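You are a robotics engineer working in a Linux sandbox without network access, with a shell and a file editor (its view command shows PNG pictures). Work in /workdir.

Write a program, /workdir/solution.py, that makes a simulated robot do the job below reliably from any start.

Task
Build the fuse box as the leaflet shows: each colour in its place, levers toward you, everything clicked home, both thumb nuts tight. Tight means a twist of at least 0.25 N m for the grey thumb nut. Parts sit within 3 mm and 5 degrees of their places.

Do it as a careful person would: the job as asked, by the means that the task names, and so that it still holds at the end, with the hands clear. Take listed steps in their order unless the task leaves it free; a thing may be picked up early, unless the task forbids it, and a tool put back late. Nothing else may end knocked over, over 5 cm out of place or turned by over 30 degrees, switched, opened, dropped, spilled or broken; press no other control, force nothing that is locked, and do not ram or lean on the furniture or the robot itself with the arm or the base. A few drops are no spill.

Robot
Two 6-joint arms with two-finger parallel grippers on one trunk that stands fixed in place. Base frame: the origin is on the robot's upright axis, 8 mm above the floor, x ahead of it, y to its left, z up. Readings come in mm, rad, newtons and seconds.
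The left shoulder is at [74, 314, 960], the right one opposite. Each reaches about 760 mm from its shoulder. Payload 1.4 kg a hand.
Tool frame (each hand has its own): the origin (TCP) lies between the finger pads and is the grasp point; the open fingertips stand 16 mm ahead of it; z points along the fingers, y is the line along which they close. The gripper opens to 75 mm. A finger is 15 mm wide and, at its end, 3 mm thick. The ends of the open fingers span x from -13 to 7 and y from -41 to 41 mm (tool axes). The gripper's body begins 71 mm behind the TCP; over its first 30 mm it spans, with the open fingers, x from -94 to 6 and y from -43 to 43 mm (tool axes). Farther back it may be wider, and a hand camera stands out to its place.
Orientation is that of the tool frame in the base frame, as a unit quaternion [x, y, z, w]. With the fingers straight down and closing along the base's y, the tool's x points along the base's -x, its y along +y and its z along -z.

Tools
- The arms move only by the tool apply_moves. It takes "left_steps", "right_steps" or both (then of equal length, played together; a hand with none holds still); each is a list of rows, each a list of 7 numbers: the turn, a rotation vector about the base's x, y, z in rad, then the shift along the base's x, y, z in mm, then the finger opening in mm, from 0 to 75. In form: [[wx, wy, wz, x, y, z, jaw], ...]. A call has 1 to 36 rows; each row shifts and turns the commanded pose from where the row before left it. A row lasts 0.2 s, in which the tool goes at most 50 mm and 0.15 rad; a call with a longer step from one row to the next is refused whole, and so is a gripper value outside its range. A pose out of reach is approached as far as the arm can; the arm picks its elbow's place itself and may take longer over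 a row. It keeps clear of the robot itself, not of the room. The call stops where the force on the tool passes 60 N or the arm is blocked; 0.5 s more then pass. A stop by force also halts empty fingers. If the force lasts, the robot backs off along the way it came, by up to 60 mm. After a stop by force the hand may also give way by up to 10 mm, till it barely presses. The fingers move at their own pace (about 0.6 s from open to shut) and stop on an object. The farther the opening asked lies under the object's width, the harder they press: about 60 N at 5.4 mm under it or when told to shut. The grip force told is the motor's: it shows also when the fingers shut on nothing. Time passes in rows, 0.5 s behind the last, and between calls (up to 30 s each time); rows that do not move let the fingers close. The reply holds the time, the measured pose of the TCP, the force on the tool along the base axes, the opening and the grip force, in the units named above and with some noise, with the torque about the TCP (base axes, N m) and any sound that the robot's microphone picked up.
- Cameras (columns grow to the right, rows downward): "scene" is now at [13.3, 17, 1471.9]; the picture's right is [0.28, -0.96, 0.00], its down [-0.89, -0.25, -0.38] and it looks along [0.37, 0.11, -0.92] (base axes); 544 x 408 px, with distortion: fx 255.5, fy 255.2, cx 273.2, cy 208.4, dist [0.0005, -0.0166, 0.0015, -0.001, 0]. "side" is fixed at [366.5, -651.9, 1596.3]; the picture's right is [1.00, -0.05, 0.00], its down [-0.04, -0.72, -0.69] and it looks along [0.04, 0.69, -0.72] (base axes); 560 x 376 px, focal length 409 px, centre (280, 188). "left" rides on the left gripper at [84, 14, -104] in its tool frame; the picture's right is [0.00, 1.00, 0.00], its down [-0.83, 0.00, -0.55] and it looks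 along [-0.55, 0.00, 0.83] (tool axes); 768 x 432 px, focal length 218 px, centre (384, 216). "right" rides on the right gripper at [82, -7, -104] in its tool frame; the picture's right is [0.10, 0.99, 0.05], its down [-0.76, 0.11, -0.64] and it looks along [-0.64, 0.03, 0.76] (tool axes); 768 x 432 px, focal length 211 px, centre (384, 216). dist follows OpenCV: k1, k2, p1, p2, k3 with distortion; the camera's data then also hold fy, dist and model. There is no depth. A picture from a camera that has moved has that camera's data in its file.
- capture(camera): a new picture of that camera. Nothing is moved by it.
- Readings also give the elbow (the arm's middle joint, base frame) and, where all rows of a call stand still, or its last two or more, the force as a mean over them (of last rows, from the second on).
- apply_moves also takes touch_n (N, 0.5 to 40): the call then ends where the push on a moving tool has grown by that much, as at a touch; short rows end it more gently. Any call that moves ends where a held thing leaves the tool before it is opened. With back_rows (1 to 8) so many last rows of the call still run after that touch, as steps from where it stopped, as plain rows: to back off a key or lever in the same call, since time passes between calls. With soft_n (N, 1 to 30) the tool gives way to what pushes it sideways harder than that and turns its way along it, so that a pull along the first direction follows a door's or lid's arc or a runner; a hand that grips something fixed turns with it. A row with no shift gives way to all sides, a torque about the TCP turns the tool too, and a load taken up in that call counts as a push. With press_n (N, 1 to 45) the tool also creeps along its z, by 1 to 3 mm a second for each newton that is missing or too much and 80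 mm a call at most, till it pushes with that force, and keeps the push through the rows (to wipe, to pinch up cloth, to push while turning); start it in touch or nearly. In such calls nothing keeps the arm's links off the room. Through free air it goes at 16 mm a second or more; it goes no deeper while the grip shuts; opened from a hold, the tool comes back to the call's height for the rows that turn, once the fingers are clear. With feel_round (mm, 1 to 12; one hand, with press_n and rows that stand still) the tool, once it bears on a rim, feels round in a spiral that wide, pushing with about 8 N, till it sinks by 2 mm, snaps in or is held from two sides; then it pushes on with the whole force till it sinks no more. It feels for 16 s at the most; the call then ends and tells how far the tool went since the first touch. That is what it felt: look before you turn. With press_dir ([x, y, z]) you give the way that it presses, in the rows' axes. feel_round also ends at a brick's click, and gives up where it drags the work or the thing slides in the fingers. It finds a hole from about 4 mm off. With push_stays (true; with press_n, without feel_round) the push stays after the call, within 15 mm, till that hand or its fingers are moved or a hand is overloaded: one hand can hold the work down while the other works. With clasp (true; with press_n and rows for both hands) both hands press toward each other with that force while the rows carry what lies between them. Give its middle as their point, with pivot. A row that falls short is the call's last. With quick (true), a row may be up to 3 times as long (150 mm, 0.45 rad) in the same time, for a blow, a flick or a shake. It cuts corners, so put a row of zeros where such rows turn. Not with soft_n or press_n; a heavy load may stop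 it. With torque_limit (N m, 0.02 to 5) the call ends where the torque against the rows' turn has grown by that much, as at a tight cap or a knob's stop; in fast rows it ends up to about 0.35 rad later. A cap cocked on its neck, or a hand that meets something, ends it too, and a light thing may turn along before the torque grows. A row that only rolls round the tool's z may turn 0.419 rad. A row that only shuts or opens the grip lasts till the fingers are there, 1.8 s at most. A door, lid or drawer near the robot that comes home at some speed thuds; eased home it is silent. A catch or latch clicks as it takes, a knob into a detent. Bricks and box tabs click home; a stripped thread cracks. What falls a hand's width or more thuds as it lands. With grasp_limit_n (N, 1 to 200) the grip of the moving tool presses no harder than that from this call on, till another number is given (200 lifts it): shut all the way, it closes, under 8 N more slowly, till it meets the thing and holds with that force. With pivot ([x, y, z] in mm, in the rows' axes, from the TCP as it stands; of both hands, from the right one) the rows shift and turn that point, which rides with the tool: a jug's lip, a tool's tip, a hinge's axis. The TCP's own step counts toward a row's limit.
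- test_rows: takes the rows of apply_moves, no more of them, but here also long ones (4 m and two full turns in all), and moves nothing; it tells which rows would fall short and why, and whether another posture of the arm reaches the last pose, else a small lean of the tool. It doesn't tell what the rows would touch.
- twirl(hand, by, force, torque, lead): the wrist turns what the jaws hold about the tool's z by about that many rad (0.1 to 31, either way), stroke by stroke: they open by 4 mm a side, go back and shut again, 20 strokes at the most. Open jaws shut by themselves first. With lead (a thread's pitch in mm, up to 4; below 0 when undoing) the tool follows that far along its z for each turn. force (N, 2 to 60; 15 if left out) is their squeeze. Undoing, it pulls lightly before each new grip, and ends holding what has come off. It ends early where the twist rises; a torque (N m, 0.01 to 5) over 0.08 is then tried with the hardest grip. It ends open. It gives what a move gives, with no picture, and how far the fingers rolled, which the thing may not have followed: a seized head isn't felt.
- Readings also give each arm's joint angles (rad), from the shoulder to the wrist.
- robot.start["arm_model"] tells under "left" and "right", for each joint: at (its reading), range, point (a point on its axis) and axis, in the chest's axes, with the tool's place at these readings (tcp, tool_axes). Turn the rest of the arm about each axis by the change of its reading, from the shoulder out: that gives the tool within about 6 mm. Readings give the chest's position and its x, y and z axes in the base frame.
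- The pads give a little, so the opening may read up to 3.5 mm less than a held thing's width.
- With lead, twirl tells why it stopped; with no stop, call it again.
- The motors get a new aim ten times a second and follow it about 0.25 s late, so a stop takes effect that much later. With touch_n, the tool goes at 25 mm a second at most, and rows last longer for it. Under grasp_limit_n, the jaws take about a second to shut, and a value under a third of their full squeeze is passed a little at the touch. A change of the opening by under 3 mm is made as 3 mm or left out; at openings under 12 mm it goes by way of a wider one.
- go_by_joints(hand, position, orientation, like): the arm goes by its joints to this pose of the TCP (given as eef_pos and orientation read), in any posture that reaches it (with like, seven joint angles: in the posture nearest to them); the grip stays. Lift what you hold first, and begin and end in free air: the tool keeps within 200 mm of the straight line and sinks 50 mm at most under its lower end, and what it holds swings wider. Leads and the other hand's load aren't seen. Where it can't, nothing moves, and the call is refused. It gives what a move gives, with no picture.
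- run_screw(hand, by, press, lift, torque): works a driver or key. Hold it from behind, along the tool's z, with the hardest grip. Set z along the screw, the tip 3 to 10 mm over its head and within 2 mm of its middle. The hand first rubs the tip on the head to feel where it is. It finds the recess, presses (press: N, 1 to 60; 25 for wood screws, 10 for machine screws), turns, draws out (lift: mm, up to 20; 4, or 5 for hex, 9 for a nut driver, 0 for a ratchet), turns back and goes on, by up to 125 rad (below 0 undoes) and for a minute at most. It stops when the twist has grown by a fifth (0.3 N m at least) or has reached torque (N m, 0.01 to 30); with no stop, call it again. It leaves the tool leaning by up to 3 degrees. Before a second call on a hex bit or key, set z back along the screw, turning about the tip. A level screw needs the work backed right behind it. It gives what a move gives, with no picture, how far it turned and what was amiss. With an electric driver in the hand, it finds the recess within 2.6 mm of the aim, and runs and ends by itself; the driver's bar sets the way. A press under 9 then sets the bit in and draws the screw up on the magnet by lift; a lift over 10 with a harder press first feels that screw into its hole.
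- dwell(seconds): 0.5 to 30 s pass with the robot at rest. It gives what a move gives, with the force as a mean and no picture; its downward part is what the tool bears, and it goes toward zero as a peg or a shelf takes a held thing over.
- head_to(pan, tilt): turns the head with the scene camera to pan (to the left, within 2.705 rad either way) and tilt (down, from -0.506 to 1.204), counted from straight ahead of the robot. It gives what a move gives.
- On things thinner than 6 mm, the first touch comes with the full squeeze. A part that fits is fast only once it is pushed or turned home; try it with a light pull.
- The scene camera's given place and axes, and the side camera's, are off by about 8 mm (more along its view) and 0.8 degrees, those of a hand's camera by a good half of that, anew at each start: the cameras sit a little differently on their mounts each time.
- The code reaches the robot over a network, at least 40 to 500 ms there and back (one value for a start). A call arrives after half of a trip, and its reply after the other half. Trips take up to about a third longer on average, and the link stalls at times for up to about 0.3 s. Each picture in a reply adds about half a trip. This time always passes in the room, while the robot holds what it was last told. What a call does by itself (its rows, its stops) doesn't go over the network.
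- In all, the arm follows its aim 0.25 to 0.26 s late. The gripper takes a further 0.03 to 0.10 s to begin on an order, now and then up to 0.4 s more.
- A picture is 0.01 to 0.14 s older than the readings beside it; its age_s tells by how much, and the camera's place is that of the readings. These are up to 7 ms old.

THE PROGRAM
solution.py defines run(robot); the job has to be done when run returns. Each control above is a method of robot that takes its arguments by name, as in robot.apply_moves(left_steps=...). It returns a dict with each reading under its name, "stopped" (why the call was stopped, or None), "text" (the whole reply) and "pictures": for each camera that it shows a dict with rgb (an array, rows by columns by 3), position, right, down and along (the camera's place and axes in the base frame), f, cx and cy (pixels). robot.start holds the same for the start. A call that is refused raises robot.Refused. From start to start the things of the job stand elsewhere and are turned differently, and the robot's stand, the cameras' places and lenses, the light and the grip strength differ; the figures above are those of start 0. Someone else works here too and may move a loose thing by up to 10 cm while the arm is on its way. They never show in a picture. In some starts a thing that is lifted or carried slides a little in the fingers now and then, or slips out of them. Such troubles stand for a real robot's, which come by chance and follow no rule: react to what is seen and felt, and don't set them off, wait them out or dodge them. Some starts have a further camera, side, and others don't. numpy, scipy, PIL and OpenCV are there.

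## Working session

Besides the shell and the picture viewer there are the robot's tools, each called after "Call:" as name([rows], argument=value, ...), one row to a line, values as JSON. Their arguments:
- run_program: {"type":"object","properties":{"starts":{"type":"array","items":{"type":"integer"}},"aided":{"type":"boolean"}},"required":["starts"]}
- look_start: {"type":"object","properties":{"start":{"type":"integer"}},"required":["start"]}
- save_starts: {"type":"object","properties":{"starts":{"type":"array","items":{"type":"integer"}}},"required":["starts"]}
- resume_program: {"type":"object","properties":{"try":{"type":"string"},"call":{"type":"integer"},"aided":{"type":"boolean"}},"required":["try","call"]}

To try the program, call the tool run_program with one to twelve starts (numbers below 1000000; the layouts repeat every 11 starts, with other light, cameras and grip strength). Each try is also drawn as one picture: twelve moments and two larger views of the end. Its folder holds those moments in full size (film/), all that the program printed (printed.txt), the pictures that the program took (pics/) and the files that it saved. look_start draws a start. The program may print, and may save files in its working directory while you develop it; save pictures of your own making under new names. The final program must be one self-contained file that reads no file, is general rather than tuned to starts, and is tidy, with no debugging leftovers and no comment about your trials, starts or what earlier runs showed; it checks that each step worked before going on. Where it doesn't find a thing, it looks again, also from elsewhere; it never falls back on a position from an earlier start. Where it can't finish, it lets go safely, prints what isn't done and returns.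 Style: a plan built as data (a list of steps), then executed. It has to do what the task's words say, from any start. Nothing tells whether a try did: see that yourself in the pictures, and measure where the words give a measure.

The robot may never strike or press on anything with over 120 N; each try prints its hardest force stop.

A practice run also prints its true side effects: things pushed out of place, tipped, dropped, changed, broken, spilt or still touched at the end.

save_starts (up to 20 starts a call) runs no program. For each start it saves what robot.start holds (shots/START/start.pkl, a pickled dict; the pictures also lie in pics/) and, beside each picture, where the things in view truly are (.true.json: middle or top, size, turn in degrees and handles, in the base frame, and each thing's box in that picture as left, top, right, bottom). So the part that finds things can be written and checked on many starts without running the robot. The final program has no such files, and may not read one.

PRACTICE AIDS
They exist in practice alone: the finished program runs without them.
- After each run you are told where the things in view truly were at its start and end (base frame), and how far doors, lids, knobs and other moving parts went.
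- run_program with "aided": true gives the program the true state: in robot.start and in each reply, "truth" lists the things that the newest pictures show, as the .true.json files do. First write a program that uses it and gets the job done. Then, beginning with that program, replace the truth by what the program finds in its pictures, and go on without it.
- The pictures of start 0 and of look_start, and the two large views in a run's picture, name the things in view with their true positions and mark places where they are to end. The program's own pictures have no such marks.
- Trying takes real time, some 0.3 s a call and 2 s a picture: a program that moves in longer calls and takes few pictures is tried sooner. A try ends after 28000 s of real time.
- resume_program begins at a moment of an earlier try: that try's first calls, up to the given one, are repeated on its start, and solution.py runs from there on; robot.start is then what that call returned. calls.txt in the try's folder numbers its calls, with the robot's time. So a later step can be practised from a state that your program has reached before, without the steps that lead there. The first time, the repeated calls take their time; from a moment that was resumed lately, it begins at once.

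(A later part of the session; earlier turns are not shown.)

View /workdir/v/a.png

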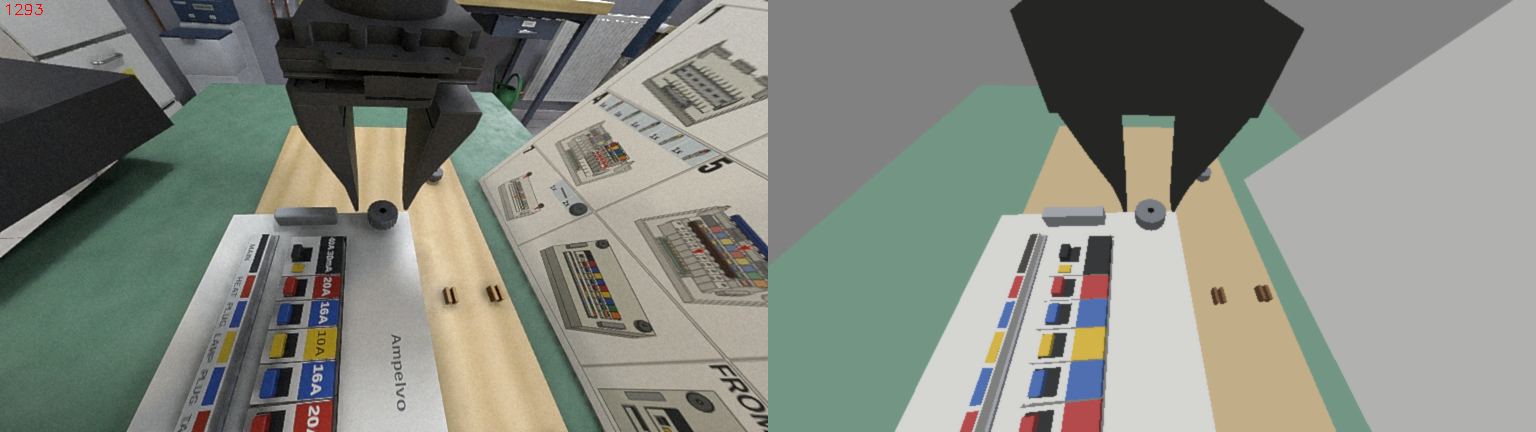

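```bash
cd /workdir && cat src/f_find.py; ls runs/025_start33 | grep ck12; cat dev/ckpt.py | head -50
```

```text
# --------------------------------------------------------------------------------------------
# Finding things by their colours
# --------------------------------------------------------------------------------------------

BINS = (24, 56, 56)     # brightness and two hues
GROUND = ('wood', 'table', 'mat')


def colour_codes(rgb):
    light, *hues = np.moveaxis(np.log(rgb + 25) @ HUE_AXES, -1, 0)
    stretch = 27 / np.sqrt(np.hypot(*hues) + 0.12)
    places = [(light - 5.8) * 6] + [hue * stretch + 28 for hue in hues]
    return np.ravel_multi_index([place.astype(np.int32) for place in places], BINS, mode='clip')


def colour_odds(name, rgb):
    """Log odds of each colour code for a paint on faces that look sideways, and on faces that look up."""
    chance, tables, ground = np.random.default_rng(0), [], name in GROUND
    doubt, shadow = (0.1, 0.65) if ground else (0.25, 0.3)
    for level, wander, bounce, gloss in ((0.56, 0.33, 0.085 if name == 'white' else 0.14, 0.02), (1, 0.17, 0.02, 0.08)):
        a, b, c, d, e = chance.normal(size=(5, 20000, 1))
        colour = np.mean(rgb) + (rgb - np.mean(rgb)) * np.exp(doubt * a)
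        colour += chance.normal(size=colour.shape) * 0.2 * doubt * np.ptp(rgb)
        warmth = (bounce * abs(c) + 0.02 * np.roll(c, 1) - 0.01) * [0.8, 0, -1]
        colour *= level * np.exp(wander * b - shadow * np.maximum(e - 0.3, 0) + warmth)
        colour += (230 - colour) * gloss * np.maximum(d, 0) ** 2 * (not ground)
        if name == 'fir':       # it shows in thin lines only, which blend with what is around
            colour += (colour[:, 1:2] * [1.25, 1, 0.45] - colour) * np.clip(0.15 + 0.25 * np.roll(d, 2), 0, 0.6)
            colour *= np.exp(0.3 * d) * 0.8 / np.sqrt(level)
            colour += (PAINTS['wood'] - colour) * np.clip(0.2 * np.roll(d, 1), 0, 0.4)
        codes = colour_codes(np.clip(colour + chance.normal(size=colour.shape) * 2, 0, 255))
        density = gaussian_filter(np.bincount(codes, minlength=np.prod(BINS)).reshape(BINS).astype(float), 0.7)
        tables.append(np.log(60 * density / density.max() + 1).ravel())
    return np.array(tables, np.float32)


@cache
def palette_odds(palette):
    return np.array([colour_odds(name, rgb) for name, rgb in zip(PAINTS, palette)])


def learn_colours(views, items):
    """From known items: gains that make a camera's white white, and the paints as it then shows them."""
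    seen = {name: [] for name in ('white',) + GROUND}
    for view in views:
        drawing = Drawing(view, items + view.own, fine=1)
        paint = (drawing.paint * (drawing.rise > 0.9))[drawing.face]
        for name, found in seen.items():
            found.append(view.rgb[cv2.erode((paint == PAINT[name]).astype(np.uint8), np.ones((3, 3))) > 0][::7])
    palette = np.array(list(PAINTS.values()), np.float32)
    white = np.vstack(seen.pop('white'))
    cast = np.median(unit(white[white.max(1) <= max(250, np.percentile(white.max(1), 10))]), axis=0)
    gain = palette[PAINT['white']] / cast / np.percentile(np.linalg.norm(white, axis=1), 60)
    for name, found in seen.items():
        found = np.vstack(found) * gain
        hues = (np.log(found + 25) @ HUE_AXES)[:, 1:]
        commonest = np.median(hues, axis=0)
        for _ in range(6):
            near = np.linalg.norm(hues - commonest, axis=1)
            near = near <= np.percentile(near, 35)
            commonest = hues[near].mean(0)
        palette[PAINT[name]] = np.percentile(found[near], 60, axis=0)
    return gain.astype(np.float32), palette


class Search:
    """Looks in several views for what the known items leave unexplained."""

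    def __init__(self, views, world, without=()):
        self.views, self.world, self.chance = views, world, world.chance
        self.level = world.board.pose[2, 3]
        self.codes = [colour_codes(view.rgb).astype(np.int32) for view in views]
        self.odds = [palette_odds(tuple(map(tuple, view.palette))) for view in views]
        self.explain(world.items(without))

    def ground(self, points):
        return self.world.ground(points)

    def explain(self, items):
        self.items, self.known, self.nearness = items, [], []
        for view, code, odds in zip(self.views, self.codes, self.odds):
            drawing = Drawing(view, items + view.own, fine=1)
            paint = drawing.paint[drawing.face]
            known = odds[paint, (drawing.rise > 0.7).astype(int)[drawing.face], code]
            known = np.where(paint > 0, known, odds[1:].max((0, 1))[code] - 0.5)
            self.known.append(np.maximum(known, 0.7))
            self.nearness.append(drawing.nearness)

    def score(self, shape, poses, count=240):
        """From -1 to 1: how much better the pictures are explained with the shape at each pose."""
        points, normals, paints = (a[:count] for a in shape.dots)
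        points, normals = np.c_[points, np.ones(len(points))].T.astype(np.float32), normals.T.astype(np.float32)
        looks = (2 * paints + (poses[:, 2, :3] @ normals > 0.7)) * np.prod(BINS)
        total, weight = np.outer([-0.03, 0.1], np.full(len(poses), len(paints)))
        for view, code, odds, known, nearness in zip(self.views, self.codes, self.odds, self.known, self.nearness):
            M = (inv(view.pose) @ poses)[:, :3].astype(np.float32)
            middle = view.pixels(M[:, :, 3])
            some = np.flatnonzero((M[:, 2, 3] > 40) & (abs(middle - view.centre) < view.size * 0.6).all(1))
            local, facing = M[some] @ points, M[some, :, :3] @ normals
            near = 1 / np.maximum(local[:, 2], 10)
            u, v = ((local[:, k] * near * view.f + view.centre[k]).astype(np.int32) for k in (0, 1))
            inside = (u >= 0) & (u < view.size[0]) & (v >= 0) & (v < view.size[1])
            at = (v * view.size[0] + u) * inside
            share = np.maximum(-(local * facing).sum(1), 0) / (local ** 2).sum(1) * view.f
            share *= inside & (nearness.take(at) * (local[:, 2] - 6) < 1)
            gain = np.clip((odds.take(looks[some] + code.take(at)) - known.take(at)) / 2.5, -1, 1)
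            total[some] += (share * gain).sum(1)
            weight[some] += share.sum(1)
        return total / weight

    def evidence(self, shape, T):
        """How many pixels the shape covers at this pose, and how many more of them it explains better than worse."""
        gains = [np.zeros(20)]
        for view, code, odds, known in zip(self.views, self.codes, self.odds, self.known):
            if view.shows(apply(T, shape.middle)):
                (u0, v0), (u1, v1) = window = view.window([(shape, T)], 1)
                drawing = Drawing(view, [(shape, T)] + self.items + view.own, window, fine=1)
                paint = drawing.paint[drawing.face]
                gain = odds[paint, (drawing.rise > 0.7).astype(int)[drawing.face], code[v0:v1, u0:u1]] - known[v0:v1, u0:u1]
                gain = np.where(np.isin(paint, FICKLE), np.maximum(2.5 - known[v0:v1, u0:u1], 0), gain)
                gains.append(np.clip(gain / 2.5, -1, 1)[drawing.mask(0)])
        return sum(map(len, gains)), sum(map(np.sum, gains))

    def in_the_open(self, shape, poses):
        centres = poses[:, :3] @ [*shape.middle, 1]
        return np.all([(abs(apply(inv(T), centres + up * UP) - other.middle) > other.high - other.middle - 2).any(1)
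                       for other, T in self.items if other.radius < 200 for up in (0, 20)], axis=0)

    def merit(self, shape, rests, poses, count=240):
        """The score, less something for poses that lean, float or sink."""
        corners = poses[:, :3, :3] @ shape.corners[::3].T + poses[:, :3, 3:]
        level = self.ground(corners.transpose(0, 2, 1).reshape(-1, 3))[0].reshape(corners[:, 2].shape)
        height = (corners[:, 2] - level).min(1)
        lean = 1 - (poses[:, 2, :3] @ np.array(rests)[:, 2, :3].T).max(1)
        return self.score(shape, poses, count) - np.minimum(5 * lean, 0.1) - np.minimum((height - 1) ** 2 / 250, 0.6)

    def guesses(self, shape, rests, paint, count):
        """Resting poses that put a point of this paint on an unexplained pixel of its colour."""
        poses = [np.zeros((0, 4, 4))]
        points, normals, paints = shape.dots
        pairs = np.argwhere((np.array(rests)[:, 2, :3] @ normals.T > (0.5 if paint == 'white' else -0.5)) & (paints == PAINT[paint]))
        for view, code, odds, known in zip(self.views, self.codes, self.odds, self.known):
            own = odds[PAINT[paint], 1] if paint == 'white' else odds[PAINT[paint]].max(0)
            likely = (own > odds[1:].max((0, 1)) - 2)[code] & (own[code] > known + 1.5)
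            pixels = np.argwhere(likely)[:, ::-1] + 0.5
            spots = view.on_level(pixels, self.level + 20)
            pixels = pixels[self.ground(spots)[1] & (np.linalg.norm(spots - view.pose[:3, 3], axis=1) < 900)]
            if len(pixels) < 3 or not len(pairs):
                continue
            n = min(count // len(self.views), 50 * len(pixels))
            pixels = pixels[self.chance.integers(len(pixels), size=n)]
            rest, point = pairs[self.chance.integers(len(pairs), size=n)].T
            T = np.array(rests)[rest]
            T[:, :3, :3] = Rotation.from_rotvec(self.chance.uniform(0, 2 * np.pi, (n, 1)) * UP).as_matrix() @ T[:, :3, :3]
            arm = np.einsum('nij,nj->ni', T[:, :3, :3], points[point])
            rise = arm[:, 2:] - (T[:, 2, :3] @ shape.corners.T).min(1, keepdims=True)
            level = self.ground(view.on_level(pixels, self.level + rise))[0]
            T[:, :3, 3] = view.on_level(pixels, level[:, None] + rise) - arm
            poses.append(T[self.ground(T[:, :3, 3])[1]])
        return np.concatenate(poses)

    def improve(self, shape, rests, T):
        """Climbs from a pose to the best one nearby."""
        middle = shift(shape.middle)
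        for size in (1.0, 0.8, 0.6, 0.45, 0.3, 0.2):
            steps = self.chance.normal(size=(160, 6)) * self.freedom(shape) * size
            steps[0] = 0
            poses = np.tile(T @ middle, (len(steps), 1, 1))
            poses[:, :3, :3] = Rotation.from_rotvec(steps[:, 3:]).as_matrix() @ poses[:, :3, :3]
            poses[:, :3, 3] += steps[:, :3]
            best = np.argsort(-self.merit(shape, rests, poses @ inv(middle), 140))[:5]
            T = nudge(T @ middle, steps[best].mean(0)) @ inv(middle)
        return T

    @staticmethod
    def freedom(shape):
        """How far a roughly known pose may be off."""
        return np.r_[5, 5, 2, np.array([2, 2, 7]) / max(shape.radius, 20)]

    def settle(self, shape, T, reaches=(5, 3, 2)):
        """Fits a pose to the edges in the nearest views.  Gives it with the share of edges that were found."""
        centre = apply(T, shape.middle)
        views = sorted((v for v in self.views if v.shows(centre)), key=lambda v: np.linalg.norm(v.pose[:3, 3] - centre))
        for reach in reaches:
            sets = [Edges(Drawing(view, [(shape, T)] + self.items + view.own, view.window([(shape, T)], 8)), 0, reach)
                    for view in views[:7]]
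            A = screws(inv(T) @ shift(centre)) * self.freedom(shape) * max(0.7, reach / 6)
            x, _, support = adjust([[edges for edges in sets if len(edges.points)]], [T], np.zeros(6), A @ A.T)
            T = T @ twist(x)
        return T, support[0]

    def best(self, shape, rests, poses, count=8):
        """The best pose near any of these, with its merit by colours and by edges."""
        poses = poses[self.in_the_open(shape, poses)]
        for dots, kept in ((16, 5000), (60, 500), (240, 500)):
            poses = poses[np.argsort(-self.score(shape, poses, dots))[:kept]]
        found, tried = [], np.zeros(len(poses))
        while len(poses) and len(found) < 2 * count:
            found.append(self.improve(shape, rests, poses[0]))
            away = np.linalg.norm((poses - poses[0])[:, :3] @ [*shape.middle, 1], axis=1)
            alike = (poses[:, :3, :3] * poses[0, :3, :3]).sum((1, 2)) > 2.5
            tried += away < 50
            keep = ((away > 0.4 * shape.radius) | ~alike) & (tried < 5 + count * (away.max() < 50))
            poses, tried = poses[keep], tried[keep]
        found = np.reshape(found, (-1, 4, 4))
        scores = self.merit(shape, rests, found) - 2 * ~self.in_the_open(shape, found)
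        best = [self.settle(shape, found[i]) for i in np.argsort(-scores)[:count] if scores[i] > -0.05]
        best = [(self.merit(shape, rests, T[None])[0] + 2 * support, T) for T, support in best
                if support > 0.1 and self.in_the_open(shape, T[None])[0]]
        return max(best, key=lambda pair: pair[0], default=(0, None))

    def find(self, part, rests, paints, enough):
        """Where a part lies, if it is in sight.  Where it seems to be, all ways of lying are tried."""
        shape = part.shape
        merit, T = self.best(shape, rests, np.concatenate([self.guesses(shape, rests, paint, 30000) for paint in paints]))
        if 0.2 < merit < 1:
            x, y, _ = centre = apply(T, shape.middle)
            poses = np.array([turn('z', a) @ rest @ shift(-shape.middle) for rest in rests for a in range(0, 360, 5)])
            poses[:, 2, 3] += self.ground(centre)[0] - (poses[:, 2, :3] @ shape.corners.T + poses[:, 2, 3:]).min(1)
            poses = np.concatenate([shift(x + a, y + b, 0) @ poses for a in range(-8, 9, 4) for b in range(-8, 9, 4)])
            merit, T = max((merit, T), self.best(shape, rests, poses), key=lambda pair: pair[0])
        return T if merit > enough else None

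    def rivals(self, part):
        """The poses that look like a part's own, and for each how much better (log) it agrees with the pictures."""
        shape, kind, T = part.shape, KINDS[part.kind], part.pose
        poses = [T] + [T @ A for A in kind.look_alikes]
        if isinstance(part.parent, Hand):
            misfits = [abs(np.ptp(apply(inv(part.parent.pose) @ U, shape.corners)[:, 1]) - part.parent.width) for U in poses]
            possible = np.array(misfits) < misfits[0] + 1.5
        else:
            ups = np.array([(rest @ twin)[2, :3] for rest in kind.rests for twin in kind.twins])
            possible = [U is T or (ups @ U[2, :3]).max() > 0.8 for U in poses]
            poses = [shift((apply(T, shape.corners).min(0) - apply(U, shape.corners).min(0)) * UP) @ U for U in poses]
        area, evidence, support = np.zeros((3, len(poses)))
        for k in np.flatnonzero(possible):
            poses[k], support[k] = self.settle(shape, poses[k])
            area[k], evidence[k] = self.evidence(shape, poses[k])
        evidence += max(0.3 * area.max() - evidence[possible].max(), 0)
        worth = np.log(np.maximum(evidence, 1) * (support + 0.3))
        return poses[1:], np.where(possible, np.clip(worth - worth[0], -1, 3), -1)[1:]

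    def has_moved(self, part):
        """Whether a part is plainly seen near by, but not where it was taken to be."""
        shape, kind = part.shape, KINDS[part.kind]
        T, support = self.settle(shape, part.pose)
        T = self.find(part, kind.rests, kind.paints, max(self.merit(shape, kind.rests, T[None])[0] + 2 * support + 0.3, 0.6))
        return T is not None and 10 < cdist(apply(T, shape.corners), apply(part.pose, shape.corners)).min(1).max() < 150


class Rummage(Search):
    """A search for parts that have fallen into the box or onto other things, where they may lie at a slant."""

    @cached_property
    def relief(self):
        return self.world.relief()

    def ground(self, points):
        heights = self.relief.over(np.eye(4)[None], points.reshape(-1, 3), BARE).reshape(points.shape[:-1])
        level, in_bounds = self.world.ground(points)
        return np.maximum(points[..., 2] - heights, level), in_bounds

    def in_the_open(self, shape, poses):
        centres = poses[:, :3] @ [*shape.middle, 1]
        return centres[:, 2] > self.ground(centres)[0]

    @staticmethod
    def freedom(shape):
        return np.r_[5, 5, 4, np.full(3, 7 / max(shape.radius, 20))]

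    def find(self, part, rests, paints, enough):
        slants = [turn(axis, angle) for axis in 'xy' for angle in (-36, -18, 0, 18, 36)]
        return super().find(part, [slant @ rest for rest in KINDS[part.kind].rests for slant in slants], paints, enough + 0.1)


def from_above(view, image, z, x, y):
    """The image laid onto the level z, in steps of 3 mm."""
    X, Y = np.meshgrid(np.arange(*x, 3.0), np.arange(*y, 3.0), indexing='ij')
    return np.log(sample(image, view.project(np.dstack([X, Y, np.full(X.shape, z)]))) + 25)


def find_base(view, shapes, guess, distance, turns):
    """The base's rough pose near a guess, by comparing top views.  Gives the likeness and the pose."""
    x, y, z = guess[:3, 3].round() + 8 * UP
    seen = from_above(view, view.rgb, z, (x - 120 - distance, x + 120 + distance),
                      (y - 150 - distance, y + 150 + distance))
    found = []
    for angle in turns:
        T = guess @ turn('z', angle)
        drawn = Drawing(view, [(shape, T) for shape in shapes], fine=1).rgb
        model = from_above(view, drawn, z, (x - 120, x + 120), (y - 150, y + 150))
        _, likeness, _, (j, i) = cv2.minMaxLoc(cv2.matchTemplate(seen, model, cv2.TM_CCOEFF_NORMED))
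        found.append((likeness, shift(3 * i - distance, 3 * j - distance, 0) @ T))
    return max(found, key=lambda pair: pair[0])
ck1234_push_home.bin
ck1245_pick.bin
ck1255_fit.bin
ck1282_tighten.bin
ck1295_pick.bin
ck1297_pick.bin
ck1299_pick.bin

import pickle, io, zlib, base64, traceback
class _P(pickle.Pickler):
    def persistent_id(s, o):
        if isinstance(o, type) and globals().get(o.__name__) is o and o is not Rotation: return o.__name__
        if type(o).__name__ in ('Rec', 'Mock'): return 'ROBOT'
def dump_state(F):
    b = io.BytesIO(); _P(b).dump(F); return zlib.compress(b.getvalue(), 1)
def load_state(data, robot=None):
    class U(pickle.Unpickler):
        def persistent_load(s, i): return robot if i == 'ROBOT' else globals()[i]
    F = U(io.BytesIO(zlib.decompress(data))).load()
    for t in F.world.things: t.shape = Shape(KINDS[t.kind].solids, F.world.scale)
    F.world.trunk = Shape(trunk_model())
    for t in F.world.things:
        if not hasattr(t, 'doubts'): t.doubts = np.array([-.2]); t.grip_width = t.parent.width if isinstance(t.parent, Hand) else None
    F.fitted = {p: min((s for s in PLAN if s.kind == o.kind), key=lambda s: np.linalg.norm(np.subtract(s.place, o.place))) for p, o in F.fitted.items()}
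    return F
```

```bash
cd /workdir && grep -n "^12[89]\|^13" runs/025_start33/trace.txt | cut -c1-220 | head -20; ./q "
L=loadlog(25,33)
F=ck(25,33,1282); W=F.world; h=W.hands['left']
D={e['n']:e for e in L}
for n in (1282,1293,1294):
    print(n,[(fmt(T),s,round(u,2)) for k,T,s,u,_ in D[n]['things'] if k=='nut'])
e=D[1294]; v=View(decode(e['r']['pictures']['left'])); v.develop(h.gain,h.palette); v.pose=e['cam']
for t,(k,T,*_) in zip(W.known(),e['things']):
    t.rel=inv(t.parent.pose)@T if t.parent else T
v.own=[(Shape(fingers_model(w,range(3))+palm_model(w)),T) for T,w in e['hands'].values()]
part=min([p for p in W.parts if p.kind=='nut'],key=lambda p:-p.centre[2])
S=Search([v],W,[part]); kind=KINDS['nut']
T,s=S.settle(part.shape,part.pose); print(fmt(T),s,S.merit(part.shape,kind.rests,T[None]))
T=S.find(part,kind.rests,kind.paints,0.6); print(T is not None and fmt(T))
"
```

```text
1282 [('[572.4, 464.9, 737.0] [-2.8, 0.7, -139.5]', 0, 0.0), ('[510.4, 303.8, 811.6] [0.3, 0.1, 104.0]', 64, np.float64(0.49))]
1293 [('[572.4, 464.8, 737.0] [-2.8, 0.7, -139.5]', 25, np.float64(0.45)), ('[510.8, 304.4, 811.3] [-0.3, 1.3, 104.0]', 70, np.float64(0.49))]
1294 [('[572.4, 464.8, 737.0] [-2.8, 0.7, -139.5]', 24, np.float64(0.45)), ('[510.8, 304.4, 811.1] [-0.5, 1.7, 104.1]', 68, np.float64(0.49))]
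[510.8, 305.2, 809.1] [-2.4, 3.9, 105.0] 0.49396764242056396 [-0.477]
[497.9, 375.0, 744.3] [47.2, 12.8, 26.2]
```

```bash
cd /workdir && ./q "
L=loadlog(25,33)
import re
calls(L,248,266,'switch')
calls(L,1036,1053)
" | sed 's/hardest press of base, trunk or arm so far/HP/' | cut -c1-250; ls runs/025_start33 | grep "ck0[12]"
```

```text
248 l 2 [2.8, 0.9, -7.0]  -> [540.3, 549.9, 793.5] F [-5, -2, 0] w 52.6 
249 l 2 [-0.1, 0.7, -0.2]  -> [540.6, 550.8, 793.3] F [0, 0, 0] w 52.6 
250 cap l [570, 560, 758] y9 t90 [741, 775] base 0.00
251 l 4 [0.2, 0.1, -18.1]  -> [540.6, 550.4, 775.3] F [3, 2, 1] w 52.6 
252 cap l [570, 560, 758] y9 t90 [741, 775] base 0.00
253 l 2 [-0.4, 0.9, -0.1]  -> [540.5, 550.4, 775.0] F [0, 0, 1] w 52.6 
254 l 2 [-0.3, 0.8, -0.1]  -> [539.2, 551.4, 772.4] F [-4, -2, -1] w 52.6 
255 l 2 [0.6, 0.1, 1.5]  -> [541.8, 551.9, 775.5] F [-3, -3, 0] w 52.6 
256 l 2 [0.0, 0.0, 0.0] {'grasp_limit_n': 200} -> [540.8, 551.4, 774.5] F [-1, 0, 0] w 42.6 
257 l 3 [-0.0, -0.0, 3.0]  -> [539.4, 551.6, 775.4] F [-2, -2, -1] w 42.6 
258 l 2 [-0.1, -0.0, 8.0]  -> [537.1, 549.3, 780.9] F [1, 0, -4] w 42.6 
259 cap l [565, 557, 763] y28 t89 [745, 781] | switch [-343.6, 217.8, 18.4] [64.8, -71.2, 66.8] 210 0.48 base 0.00
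260 l 35 [-242.7, -336.9, 22.7]  -> [305.8, 218.3, 808.6] F [0, -2, 3] w 42.6 the left forearm leant on something, up to 57 N | HP: 55 N | stopped in row 35 (left hand): the arm was blocked (forearm on someth
261 l 7 [-8.9, -3.8, -1.0]  -> [292.2, 213.4, 804.8] F [0, 0, 1] w 42.6 HP: 55 N
262 cap l [286, 198, 769] y101 t2 [732, 807] | switch [-56.3, -169.0, -10.3] [0.7, 2.3, 179.4] 219 0.51 base 0.53
263 l 2 [6.6, 0.9, 1.0]  -> [299.1, 213.8, 804.1] F [-1, -1, -1] w 42.6 HP: 55 N
264 l 2 [0.6, 0.3, 1.5]  -> [299.1, 214.1, 803.7] F [0, 1, -4] w 42.6 HP: 55 N
265 l 4 [-0.0, -0.0, -2.8]  -> [300.7, 214.8, 803.0] F [0, -2, 2] w 42.6 the left forearm leant on something, up to 5 N | HP: 55 N
266 l 3 [-0.0, -0.0, -2.0]  -> [301.2, 214.3, 802.8] F [0, 0, 1] w 42.6 the left forearm leant on something, up to 13 N | HP: 55 N
1036 cap l  base 0.26
1037 l 2 [-1.6, 2.8, -7.8]  -> [526.3, 453.5, 818.9] F [1, 0, 1] w 20.0 HP: 55 N
1038 cap l  base 0.26
1039 l 2 [0.8, 0.4, 0.7]  -> [525.6, 453.5, 817.0] F [4, 0, -1] w 20.0 HP: 55 N
1040 l 2 [0.6, -0.4, 0.5]  -> [528.0, 454.0, 818.6] F [-6, -1, 0] w 20.0 HP: 55 N
1041 l 2 [-0.9, -0.7, -0.5]  -> [526.0, 453.1, 815.7] F [5, 2, -1] w 20.0 HP: 55 N
1042 l 2 [0.4, -0.2, 1.4]  -> [527.4, 453.6, 818.6] F [-5, -1, 1] w 20.0 HP: 55 N
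1043 l 2 [-0.5, -0.5, -0.5]  -> [527.3, 452.5, 818.3] F [0, 0, 1] w 20.0 HP: 55 N
1044 l 4 [0.2, 0.0, -18.0]  -> [524.3, 451.7, 799.6] F [6, 0, 2] w 20.0 HP: 55 N
1045 cap l  base 0.29
1046 l 2 [3.2, 0.5, -0.1]  -> [527.2, 452.9, 800.1] F [-6, -1, 0] w 20.0 HP: 55 N
1047 l 2 [0.6, -0.6, -0.3]  -> [528.8, 453.0, 800.1] F [-5, 0, 0] w 20.0 HP: 55 N
1048 l 2 [-0.4, -0.7, -0.3]  -> [529.5, 452.3, 799.6] F [4, 1, 5] w 20.0 HP: 55 N
1049 l 2 [0.0, 0.0, 0.0] {'grasp_limit_n': 200} -> [527.7, 452.5, 800.2] F [8, 2, 4] w 11.8 HP: 55 N | stopped in row 1 (left hand): the force on the tool passed its limit at 60 N (the readings are from after the stop); th
1050 l 12 [-222.3, -50.6, 22.9]  -> [306.3, 401.6, 823.3] F [2, 0, -1] w 19.6 HP: 55 N
1051 cap l  base 0.27
1052 l 2 [-2.3, 0.2, -4.9]  -> [304.9, 402.7, 818.8] F [1, -2, 1] w 19.6 HP: 55 N
1053 l 2 [-0.9, -0.9, -0.6]  -> [302.4, 401.7, 817.9] F [1, 1, -2] w 19.6 HP: 55 N
ck0102_pick.bin
ck0115_lay.bin
ck0126_pick.bin
ck0138_fit.bin
ck0182_pick.bin
ck0199_hand_over.bin
ck0221_fit.bin
ck0245_pick.bin
ck0259_lay.bin
ck0260_lay.bin
ck0274_pick.bin
ck0285_fit.bin
```

```bash
cd /workdir && cat src/h_plan.py
```

```text
# --------------------------------------------------------------------------------------------
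# Free space, grasps and routes
# --------------------------------------------------------------------------------------------

MARGINS = ((1, 0), (2, 0), (4, 0), (7, 2), (8, 8), (16, 16))       # aside and up
BARE, SLIM, FAIR, SAFE, CLEAR, WIDE = range(6)


def skin(solids, spacing):
    """Points all over the faces of some solids."""
    points = []
    for low, high, _ in solids:
        sides = [(low[i - 1], low[i], high[i], high[i - 1]) for i in range(len(low))]
        for a, b, c, d in sides + [ring[::len(ring) // 4] for ring in (low, high)]:
            u, v = (np.linspace(0, 1, int(np.linalg.norm(ends, axis=1).max() / spacing) + 2)
                    for ends in ([b - a, c - d], [d - a, c - b]))
            u, v = u[:, None, None], v[:, None]
            points.append(((a + u * (b - a)) * (1 - v) + (d + u * (c - d)) * v).reshape(-1, 3))
    return np.unique(np.vstack(points).round(1), axis=0).astype(np.float32)


@cache
def hand_points():
    """Groups of points on a shut hand: where, how they move with the opening, and which margins they want."""
    body = [block((-94, 6), 43, (-101, -71), 'hand'), block((68, 97), 24, (-122, -88), 'hand'),
            drum(-44, 0, 29, (-130, -101), 'hand', 8), drum(-44, 0, 42, (-205, -130), 'hand', 8)]
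    groups = [(skin(fingers_model(0, [0]), 3), 0.5, (BARE, SLIM, FAIR)),
              (skin(fingers_model(0, [1]), 5), 0.5, (BARE, SLIM, FAIR)),
              (skin(fingers_model(0, [2, 3]), 10), 0.5, (FAIR, CLEAR, CLEAR)),
              (skin(body, 16), 0, (SAFE, CLEAR, WIDE))]
    return [(points.T, np.sign(points[:, 1]) * np.float32(rate), margins) for points, rate, margins in groups]


class Relief:
    """The heights of some items over a grid of 1 mm, grown by each of the margins."""

    def __init__(self, items, frame):
        self.into = inv(frame)
        corners = np.vstack([apply(self.into @ T, shape.corners) for shape, T in items])
        self.into = shift(*(20 - np.floor(corners.min(0)[:2])), 0) @ self.into
        heights = np.full((np.ptp(corners, axis=0)[:2] + 42).astype(int), -1e4, np.float32)
        for shape, T in items:
            corners, planes = apply(self.into @ T, shape.corners), shape.planes @ inv(self.into @ T)
            for s in range(len(shape.solids)):
                self._raise(heights, corners[slice(*shape.first_corner[s:s + 2])],
                            planes[slice(*shape.first_face[s:s + 2])])
        self.grown = [cv2.dilate(heights, np.ones((2 * aside + 1,) * 2, np.uint8)) + up for aside, up in MARGINS]

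    @staticmethod
    def _raise(heights, corners, planes):
        (x0, y0, _), (x1, y1, _) = corners.min(0).astype(int), corners.max(0).astype(int) + 2
        x, y = np.ogrid[x0:x1, y0:y1]
        outline = cv2.convexHull(corners[:, :2].astype(np.float32))[:, 0]
        top = np.full((x1 - x0, y1 - y0), corners[:, 2].max(), np.float32)
        for a, b, c, d in planes[planes[:, 2] > 0.2]:
            np.minimum(top, -a / c * x - (b * y + d) / c, out=top)
        for (ax, ay), (bx, by) in zip(outline, np.roll(outline, -1, 0)):
            top[(bx - ax) * (y - ay) < (by - ay) * (x - ax)] = -1e4
        np.maximum(heights[x0:x1, y0:y1], top, out=heights[x0:x1, y0:y1])

    def _over(self, points, margins):
        """For each margin, the heights over it of points given by pose, axis and point."""
        rows, columns = self.grown[0].shape
        x, y = (np.clip(points[:, k] + 0.5, 0, top - 1).astype(np.int32) for k, top in enumerate((rows, columns)))
        cell = x * columns + y
        return [points[:, 2] - self.grown[m].take(cell) for m in margins]

    def over(self, poses, points, margin):
        M = self.into @ poses
        return self._over(M[:, :3, :3] @ points.T + M[:, :3, 3:], [margin])[0]

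    def cost(self, poses, openings, least=BARE):
        """How tight it is for a hand at each pose: zero if it is well clear, infinite if it would touch."""
        M, openings = (self.into @ poses)[:, :3].astype(np.float32), np.broadcast_to(np.float32(openings), len(poses))
        cost = np.zeros(len(poses))
        for points, rate, margins in hand_points():
            left = np.flatnonzero(np.isfinite(cost))
            places = M[left, :, :3] @ points + M[left, :, 3:] + (M[left, :, 1] * openings[left, None])[..., None] * rate
            touch, tight, near = (h.min(1) for h in self._over(places, [max(m, least) for m in margins]))
            cost[left] += np.where(touch < 0, np.inf, 1.5 * (tight < 0) + 0.7 * (near < 0))
        return cost


TIP = 14.8
PAD = np.array([[-5.9, TIP], [5.8, TIP], [7.6, 1.8], [-17.5, 1.8]])     # its outline in the tool's x and z
PAD_MIDDLE = np.array([-1.5, 0, 8.5])


class Grasps:
    """The ways to hold a kind of part: tool poses in its frame, with widths, openings and costs."""

    def __init__(self, kind, scale):
        self.shape = Shape(kind.solids, scale)
        found = [grasp for patch in kind.patches for grasp in self._on_patch(patch, scale, kind.slants)]
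        self.poses, self.widths, self.skews, self.costs = map(np.array, zip(*found))
        self.openings = np.maximum(self.widths + 9, 15)
        self.points = self.poses[:, :3] @ [*PAD_MIDDLE, 1]
        self.costs += kind.heft * np.linalg.norm(self.points - self.shape.middle, axis=1)

    @staticmethod
    def _on_patch(patch, scale, slants):
        ranges = np.array([span(patch.x), span(patch.y), span(patch.z)]) * scale
        axis = 'xyz'.index(patch.axis)
        plane, width = [(axis + 1) % 3, (axis + 2) % 3], np.ptp(ranges[axis])
        pad = np.mgrid[-17:8, -0.5:TIP:1].reshape(2, -1).T
        pad = pad[(pad[:, 0] > 0.9 * pad[:, 1] - 19.1) & (pad[:, 0] < 7.9 - 0.14 * pad[:, 1])]
        sizes = np.ptp(ranges[plane], axis=1)
        enough = min(70, 0.25 * sizes.prod(), 5 * sizes.min())
        for angle, sign in itertools.product(np.arange(slants) * 2 * np.pi / slants, (-1, 1)):
            y, z = sign * np.eye(3)[axis], [np.cos(angle), np.sin(angle)] @ np.eye(3)[plane]
            R = np.c_[np.cross(y, z), y, z]
            choices = []
            for k in plane:
                size, ahead = np.ptp(ranges[k]), np.sign(z[k])
                count = 1 if size < 36 else 3 if size < 90 else 7
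                spots = ranges[k].mean() + (np.arange(count) - count // 2) * (size - 16) / max(count - 1, 1)
                choices.append(list(spots - R[k] @ PAD_MIDDLE))
                if size < 36 and abs(z[k]) > 0.2:
                    lead = (ahead * PAD @ R[k, ::2]).max()
                    depths = [size - 0.7, size - 2.5] if size < 15 else [7, 9, 11, 15] + [24] * int(abs(z[k]) < 0.8)
                    choices[-1] += [ranges[k].mean() + ahead * (depth - size / 2 - lead) for depth in depths]
            for place in itertools.product(*choices):
                on = pad @ R[plane][:, ::2].T + place
                on = on[((on > ranges[plane, 0]) & (on < ranges[plane, 1])).all(1)]
                if len(on) >= enough:
                    G = pose(R, ranges.mean(1))
                    G[plane, 3] = place
                    yield G, width, patch.skews, patch.cost + patch.fussy * np.sin(2 * angle) ** 2 + 150 / len(on)

    @cache
    def _open(self, up):
        R = pose(Rotation.align_vectors([UP], [up])[0].as_matrix())
        return np.isfinite(Relief([(self.shape, R)], np.eye(4)).cost(R @ self.poses, self.openings))

    def askew(self, T, degrees):
        """Tool poses and openings for a part at T, swung about a line through the pads where that is allowed."""
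        tools, pads = T @ self.poses, apply(T, self.points)
        for axis, direction in zip('xy', T[:3].T):
            some = self.skews == axis
            tools[some, :3, :3] = spin(direction * degrees * DEG) @ tools[some, :3, :3]
        tools[:, :3, 3] = pads - tools[:, :3, :3] @ PAD_MIDDLE
        return tools, self.openings + (self.skews == 'y') * 14 * abs(np.tan(degrees * DEG))

    def open_at(self, T):
        """Which grasps can be reached from above, as far as the part itself goes, when it has this pose."""
        k = np.argmax(abs(T[2, :3]))
        return self._open(tuple(np.eye(3)[k] * np.sign(T[2, k]))) & (self.poses[:, :3, 2] @ T[2, :3] < -0.2)


@cache
def grasps_of(kind, scale):
    return Grasps(KINDS[kind], scale)


def note_slide(part):
    """Tells whether a part sits in the fingers otherwise than planned, and if so, plans with it as it sits."""
    distance, angle = apart(inv(part.rel) @ shift(PAD_MIDDLE), part.hold @ shift(PAD_MIDDLE))
    if slid := distance > 4 or angle > 7:
        part.hold = inv(part.rel)
    return slid


def flat_pose(world, part):
    """A part's pose, set exactly on the ground, if it is seen to lie there on its broadest face."""
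    T, size = part.pose, part.shape.high - part.shape.low
    normal = T[:3, size.argmin()] * np.sign(T[2, size.argmin()])
    centre = np.r_[part.centre[:2], world.ground(part.centre)[0] + size.min() / 2]
    flat = pose(spin(np.cross(normal, UP)) @ T[:3, :3], centre) @ shift(-part.shape.middle)
    return flat if normal[2] > 0.98 and abs(apply(flat - T, part.shape.corners)[:, 2]).max() < 5 else None


def raised(T, height):
    return shift(0, 0, height) @ T


def reach_cost(hand, poses):
    q, margin = hand.reach(poses)
    return np.where((margin > 3) & (np.sin(q[..., 4]) > 0.3), 10 / np.maximum(margin, 3), np.inf)


BALLS = np.array([[-2, 0, 5, 16], [-10, 0, -20, 23], [-20, 0, -50, 33], [-38, 0, -86, 69], [-42, 0, -160, 66],
                  [80, 0, -105, 28]], float)     # centres and radii of balls that hold a hand


def hand_balls(poses):
    return [(poses[:, :3] @ [x, y, z, 1], radius) for x, y, z, radius in BALLS]


def arm_balls(side, poses):
    points = linkage(side, joints(side, poses)[0])[1]
    return hand_balls(poses) + [(points[:, 2] + k / 5 * (points[:, 3] - points[:, 2]), radius)
                                for k, radius in enumerate((75, 55, 50, 58, 78, 82))]


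def least_gap(first, second):
    """The least distance between two sets of balls, for each pair of their poses."""
    return np.min([cdist(a, b) - r - s for a, r in first for b, s in second], axis=0)


@dataclass
class Leg:
    """One action on a part's way: 'drag', 'pick', 'lay', 'pass' or 'fit'."""
    action: str
    pose: np.ndarray = None     # of the part; for 'fit' it is counted from the part's place
    hand: Hand = None           # the hand that takes it
    grasp: int = None
    skew: float = 0.0
    tool: np.ndarray = None     # the tool's pose on it, and the way by which it is dragged
    way: np.ndarray = None
    cost: float = 0.0
    then: 'Leg' = None          # what follows if the part comes to sit in the fingers as meant


class Route:
    """Finds the next leg for a part toward a goal, or with none, into a hand.

    A hold is a hand and a grasp; costs are arrays over all holds."""
    LAY, PASS = 6.0, 14.0

    def __init__(self, world, part, goal=None, shunned=(), without=()):
        self.world, self.part, self.goal, self.kind = world, part, goal, KINDS[part.kind]
        self.grasps, self.hands = grasps_of(part.kind, world.scale), list(world.hands.values())
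        self.relief, self.poses = world.relief([part, *without]), self.grasps.poses.copy()
        self.taking = self.grasps.costs + np.zeros((2, 1))
        for hand, grasp in shunned:
            self.taking[self.hands.index(hand)] += 4 * np.exp(-self.unlike(self.poses[grasp]) / 15)
        self.held, self.flat = None, flat_pose(world, part)
        if part.parent in self.hands:
            self.held = self.hands.index(part.parent), part.grasp
            note_slide(part)
            self.poses[part.grasp] = part.hold

    def unlike(self, G):
        return np.linalg.norm((self.poses - G)[:, :3] * [30, 30, 30, 1], axis=(1, 2))

    def at(self, T, relief, skew=None):
        """The cost of each hold when the part has this pose."""
        cost, some = np.full((2, len(self.poses)), np.inf), self.grasps.open_at(T)
        tools, openings = T @ self.poses, self.grasps.openings
        if skew is not None:
            tools, openings = self.grasps.askew(T, skew)
            tools, some = off_ground(self.world, tools, openings), some & ((self.grasps.skews != '') | (skew == 0))
        if self.held:
            own = tools[self.held[1]]
            some[self.held[1]] = own[2, 2] < -0.1 and abs(own[2, 1]) < 0.45
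        some = np.flatnonzero(some)
        for i, hand in enumerate(self.hands):
            cost[i, some] = np.maximum(reach_cost(hand, tools[some]), reach_cost(hand, raised(tools[some], 35)))
        if relief:
            some = np.flatnonzero(np.isfinite(cost).any(0))
            cost[:, some] += np.maximum(relief.cost(tools[some], openings[some]), relief.cost(tools[some], self.grasps.widths[some]))
        return cost + 1.5 * (1 + tools[:, 2, 2])

    def pick_ups(self, place, skews=(0, -6, 6, -13, 13, -20, 20, -27, 27, -34, 34)):
        """The ways to take the part from a place: its pose (or a twin), a skew, and the costs."""
        rates = np.where(self.grasps.skews == 'y', 0.025, 0.01)
        return [(place @ twin, skew, self.at(place @ twin, self.relief, skew) + self.taking + rates * skew ** 2)
                for twin in self.kind.twins for skew in (skews if any(self.grasps.skews) else [0])]

    def hindered_by(self, item):
        """Whether the part could hardly be taken from where it lies if this item stood about, too."""
        relief = self.world.relief([self.part], [item])
        return min((self.at(self.part.pose @ twin, relief, 0) + self.taking).min() for twin in self.kind.twins) > 6

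    def slides(self):
        """The ways in which the part can slide over level ground, each in two stretches; short ones first."""
        shape, axes = self.part.shape, self.world.board.pose[:3, :2].T
        foot = apply(self.flat, skin([block(*zip(shape.low + 4, shape.high - 4), 'hand')], 8)) * [1, 1, 0]
        under = -self.relief.over(np.eye(4)[None], foot, BARE)[0]
        foot[:, 2] = np.percentile(under, 45, method='nearest')
        foot = foot[under < foot[:, 2] + 0.6]       # it may slide along what it lies against
        grid = np.moveaxis(np.mgrid[-70:71, -20:21], 0, -1) * 10
        poses = np.array([shift(step @ axes) for step in grid.reshape(-1, 2)])
        close, wide = (self.relief.over(poses, foot, margin).reshape(*grid.shape[:2], -1) for margin in (BARE, WIDE))
        overhang = (close > 2.5).mean(2)
        narrow = (close.min(2) > -0.6) & (overhang <= 1.1 * overhang[70, 20])
        roomy = narrow & (wide.min(2) > -16.6)

        def reached(free, axis):
            blocks = np.cumsum(~free, axis)
            return free & (blocks == blocks.take([free.shape[axis] // 2], axis))

        ways = []
        for first, second in ((0, 1), (1, 0)):
            ends = reached(narrow, first).take([narrow.shape[second] // 2], second) & (reached(roomy, second) | (grid[..., second] == 0))
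            ways += [(end[first] * axes[first], end[second] * axes[second]) for end in grid[ends] if end[first] and not (end % 20).any()]
        return sorted(ways, key=lambda way: np.linalg.norm(way, axis=1).sum())

    def drag(self, limit):
        """A leg that slides the part toward a place where it is taken at a cost under the limit."""
        best = None
        for way in self.slides():
            cost = self.kind.drag + np.linalg.norm(way, axis=1).sum() / 60
            if cost + self.taking.min() > limit:
                break
            cost += min(costs.min() for *_, costs in self.pick_ups(shift(sum(way)) @ self.flat, (0, -20, 20)))
            leg = cost < limit and self.fingertip_leg(way[0])
            if leg:
                best, limit, leg.cost = leg, cost, cost + self.LAY
        return best

    def fingertip_leg(self, way):
        """The leg in which a fingertip on the part's bulkiest solid draws it farthest along a straight way."""
        shape, T, legs = self.part.shape, self.flat, []
        centre, half = (a[np.argmax(shape.boxes[1].prod(1))] for a in shape.boxes)
        length, ahead = min(np.linalg.norm(way), 200), unit(way)
        points = np.unique(centre + np.outer(np.linspace(-1, 1, 9), np.maximum(half - max(half.min(), 7), 0) * (half == half.max())), axis=0)
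        points = apply(T, points) - 0.15 * (shape.high - shape.low).min() * ahead     # so that it does not tip over
        points = points[self.world.ground(points)[0] == self.world.ground(points)[0].max()]
        points[:, 2] -= Relief([(shape, T)], np.eye(4)).over(np.eye(4)[None], points, FAIR)[0]
        levers = points - apply(T, centre)
        swerves = abs(levers @ np.cross(UP, ahead)) / 12 + np.maximum(-levers @ ahead, 0) / 50
        for hand in self.hands:
            tools = np.vstack([on_tiptoe(facing(hand.side, point + ahead * length / 3) @ LEANS, point) for point in points])
            costs = np.repeat(swerves, len(LEANS))
            for distance in np.arange(0, length + 1, 10):
                poses = shift(ahead * distance) @ tools
                cost = np.maximum(reach_cost(hand, poses), reach_cost(hand, raised(poses, -12))) + 3 * (1 + tools[:, 2, 2])
                cost[np.isfinite(cost)] += self.relief.cost(poses[np.isfinite(cost)], 0, SLIM)
                tools, costs = tools[np.isfinite(cost)], np.maximum(cost, costs)[np.isfinite(cost)]
                tools, costs = tools[np.argsort(costs)[:600]], np.sort(costs)[:600]
                if distance and len(costs):
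                    legs.append(Leg('drag', T, hand, tool=tools[0], way=ahead * distance, cost=costs[0] + 8 * length / distance))
        return min(legs, key=lambda leg: leg.cost, default=None)

    def free_places(self, rest):
        """Poses on free level ground for the part, lying in this way."""
        shape, board = self.part.shape, self.world.board.pose
        spots = np.mgrid[250:520:20, -460:461:20, 0:1].reshape(3, -1).T.astype(float)
        spots[:, 2] = self.world.ground(spots)[0]
        poses = np.array([shift(spot) for spot in spots])
        ring = skin([drum(0, 0, min(shape.radius, 60) + 45, (30, 31), 'hand', 8)], 25)
        crowded = 90 * (self.relief.over(poses, ring, WIDE).min(1) < 0)
        foot = skin([block(*abs(apply(rest, shape.corners)[:, :2]).max(0), (0, 0), 'hand')], 12)
        for heading in range(0, 360, 30):
            poses[:, :3, :3] = (board @ turn('z', heading))[:3, :3]
            level = self.relief.over(poses, foot, CLEAR).min(1) > -9
            borne = self.relief.over(poses, foot * 0.9, BARE).max(1) < 1
            for anchor in ([350, 0], [360, 220], [360, -220]):
                cost = np.where(level & borne, np.linalg.norm(spots[:, :2] - anchor, axis=1) + crowded, np.inf)
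                if np.isfinite(cost.min()):
                    yield poses[np.argmin(cost)] @ rest

    def resting(self, turned):
        """The pose of the part, so turned, on level ground at the origin."""
        T = pose(turned[:3, :3]) @ shift(-self.part.shape.middle)
        return raised(T, -apply(T, self.part.shape.corners)[:, 2].min())

    def lay_bys(self):
        """Poses in which the part could be laid to be taken anew, with rough costs."""
        floor = Relief([(Shape([block(270, 270, (-9, 0), 'wood')]), np.eye(4))], np.eye(4))
        for rest in map(self.resting, self.kind.lays or self.kind.rests):
            low = floor.cost(rest @ self.poses, self.grasps.openings)
            yield from ((T, self.at(T, None) + low) for T in self.free_places(rest))

    def put_down(self):
        """A leg that lays a held part on free ground, as low as it can be brought, however it then falls."""
        hand, found = self.part.parent, []
        for pitch in range(-60, 46, 15):
            rest = self.resting(turn('y', 180 - pitch) @ self.part.rel)
            rest = raised(rest, max(2 - apply(rest @ inv(self.part.rel), hand.fingers.shape.corners)[:, 2].min(), 0))
            poses = np.array(list(self.free_places(rest))).reshape(-1, 4, 4)
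            tools = poses @ inv(self.part.rel)
            costs = reach_cost(hand, tools) + self.relief.cost(tools, hand.width + 9) + apply(rest, self.part.shape.middle)[2] / 3
            found += [Leg('lay', T, cost=cost) for T, cost in zip(poses, costs)]
        return min(found, key=lambda leg: leg.cost)

    def passes(self, givers, value):
        """For the holds in `givers`: the cost onward if the other hand takes the part in the air, and how."""
        air = np.tile(shift(420, 0, self.world.board.pose[2, 3] + 190), (500, 1, 1))
        air[:, :3, :3] = Rotation.random(len(air), random_state=0).as_matrix()
        air = air @ shift(-self.part.shape.middle)
        cost, legs = np.full(value.shape, np.inf), {}
        for i, j in ((0, 1), (1, 0)):
            onward = value[j] + self.taking[j]
            gives, takes = np.flatnonzero(givers[i]), np.argsort(onward)[:min(300, np.isfinite(onward).sum())]
            if not len(gives) or not len(takes):
                continue
            ease = []
            for hand, some in ((self.hands[i], gives), (self.hands[j], takes)):
                tools = air[:, None] @ self.poses[some]
                inward = -np.sign(ROOT[hand.side][1]) * tools[..., 1, 2]
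                easy = (tools[..., 2, 2] < -0.15) & (inward > 0.1) & (tools[..., 0, :] @ [*WRIST - 60 * UP, 1] > 240)
                for back in (0, 60):
                    easy[easy] = reach_cost(hand, tools[easy] @ shift(0, 0, -back)) < 0.4
                ease.append(easy)
            common = ease[0].T.astype(np.float32) @ ease[1]
            room = least_gap(hand_balls(self.poses[gives]), hand_balls(self.poses[takes]))
            total = np.where((common > 0) & (room > 3), onward[takes] + 15 / np.maximum(room, 3) + 2 / (common + 1), np.inf)
            for a, b in enumerate(total.argmin(1)):
                cost[i, gives[a]] = total[a, b] + self.PASS
                legs[i, gives[a]] = Leg('pass', air[np.argmax(ease[0][:, a] & ease[1][:, b])], self.hands[j], takes[b])
        return cost, legs

    def next_leg(self):
        pick_ups = [] if self.held else self.pick_ups(self.part.pose if self.flat is None else self.flat)
        start = np.min([cost for *_, cost in pick_ups] + [self.taking + np.inf], axis=0)
        if self.held:
            start[self.held] = 0
        elif self.flat is not None and start.min() > self.taking.min() + self.kind.drag + 2 and (leg := self.drag(start.min())):
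            return leg
        value, leg_for = min(self.stages(start), key=lambda stage: (start + stage[0]).min())
        hold = np.unravel_index(np.argmin(start + value), start.shape)
        if not np.isfinite((start + value)[hold]):
            return None
        if self.held:
            leg = leg_for(hold)
        else:
            T, skew, _ = min(pick_ups, key=lambda way: way[2][hold])
            leg = Leg('pick', T, self.hands[hold[0]], hold[1], skew, then=leg_for(hold))
        leg.cost = (start + value)[hold]
        return leg

    def stages(self, start):
        """The costs onward with ever more changes of hold, each with a function that tells the first leg."""
        if self.goal is None:
            return [(0, lambda hold: None)]
        off_middle = np.linalg.norm((self.grasps.points - self.part.shape.middle)[:, :2], axis=1)
        ends = np.array([self.at(self.goal @ twin, self.relief) for twin in self.kind.twins])
        ends += 0.03 * (off_middle - off_middle.min()) + 2 * (1 + self.poses[:, 2, 2])
        value = ends.min(0)
        stages = [(value, lambda hold: Leg('fit', self.kind.twins[ends[:, hold[0], hold[1]].argmin()]))]
        if (start + value).min() > start.min() + value.min() + self.LAY or not np.isfinite((start + value).min()):
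            stages += self.detours(start, value)
        return stages

    def detours(self, start, direct):
        """The stages in which the part is laid down and taken anew, or passed from hand to hand."""
        poses, costs = map(np.array, zip(*self.lay_bys()))
        checked, stages = set(), []

        def lay(value):
            while True:
                onward = (costs + value + self.taking).min((1, 2)) + self.LAY
                total = costs + onward[:, None, None]
                best = np.argmin((total + start).min((1, 2)))
                if best in checked:
                    stages.append((total.min(0), lambda hold: Leg('lay', poses[total[:, hold[0], hold[1]].argmin()])))
                    return np.minimum(value, total.min(0))
                checked.add(best)
                costs[best] = self.at(poses[best], self.relief)

        once = lay(direct)
        value = lay(once)
        if (start + value).min() > start.min() + direct.min() + self.PASS + self.LAY:
            givers = np.isfinite(start) | np.isfinite(costs).any(0) & (self.taking < self.taking.min() + 5)
            cost, legs = self.passes(givers & (once > direct.min() + self.PASS), once)
            stages.append((cost, lambda hold: legs[hold]))
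            lay(lay(np.minimum(value, cost)))
        return stages


def first_move(world, part, loose, goal=None, shunned=()):
    """The cost of bringing a part, and what to move first, by which leg: it may pay to clear loose neighbours away."""
    def plan(without):
        leg = Route(world, part, goal, shunned, without).next_leg()
        return leg.cost if leg else np.inf, part, leg

    own, loose = plan([]), [other for other in loose if other is not part]
    near = [other for other in loose if np.linalg.norm(other.centre - part.centre) + other.shape.radius < 150 + 2.5 * part.shape.radius]
    if not near or own[0] < 2 * Route.LAY or (free := plan(near)[0]) + Route.LAY + 3 >= own[0]:
        return own
    for other in sorted(near, key=lambda other: -other.shape.radius):
        if plan([each for each in near if each is not other])[0] < free + 2:
            near.remove(other)
    ways = [first_move(world, other, loose) for other in near]
    if not ways or (total := free + sum(Route.LAY + way[0] for way in ways)) >= own[0]:
        return own
    return total, *min(ways, key=lambda way: way[0])[1:]


def facing(side, point):
    """The tool at a point, fingers down, camera toward the arm's root."""
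    x, y, _ = np.asarray(point) - ROOT[side]
    return shift(point) @ turn('z', np.arctan2(y, x) / DEG) @ turn('y', 180)


LEANS = np.array([turn('x', side) @ turn('y', -pitch) @ turn('z', roll) for side in (0, -12, 12, -24, 24)
                  for pitch in range(0, 65, 4) for roll in range(-105, 106, 15)])      # of a tool that faces a point


def lowest_tip(tools):
    """The point (tool frame) with which the shut fingertips would touch level ground."""
    return np.clip(-8 * tools[..., 2, :3], -1, 1) * [5.8, 2.4, 0] + TIP * UP


def on_tiptoe(tools, point):
    """The tool poses, shifted so that their shut fingertips touch a point."""
    tools = tools.copy()
    tools[:, :3, 3] = point - np.einsum('nij,nj->ni', tools[:, :3, :3], lowest_tip(tools))
    return tools


def off_ground(world, tools, openings):
    """The tool poses, raised a little where the fingertips would scrape."""
    tools, cant = tools.copy(), abs(tools[:, 2, 1])
    tips = tools[:, 2, 3] + (tools[:, 2, :3:2] @ PAD.T).min(1) - cant * (openings / 2 + 3.4)
    tools[:, 2, 3] += np.clip(world.ground(tools[:, :3] @ [0, 0, TIP, 1])[0] + 0.2 - tips, 0, 1.5 + 12 * cant)
    return tools
```

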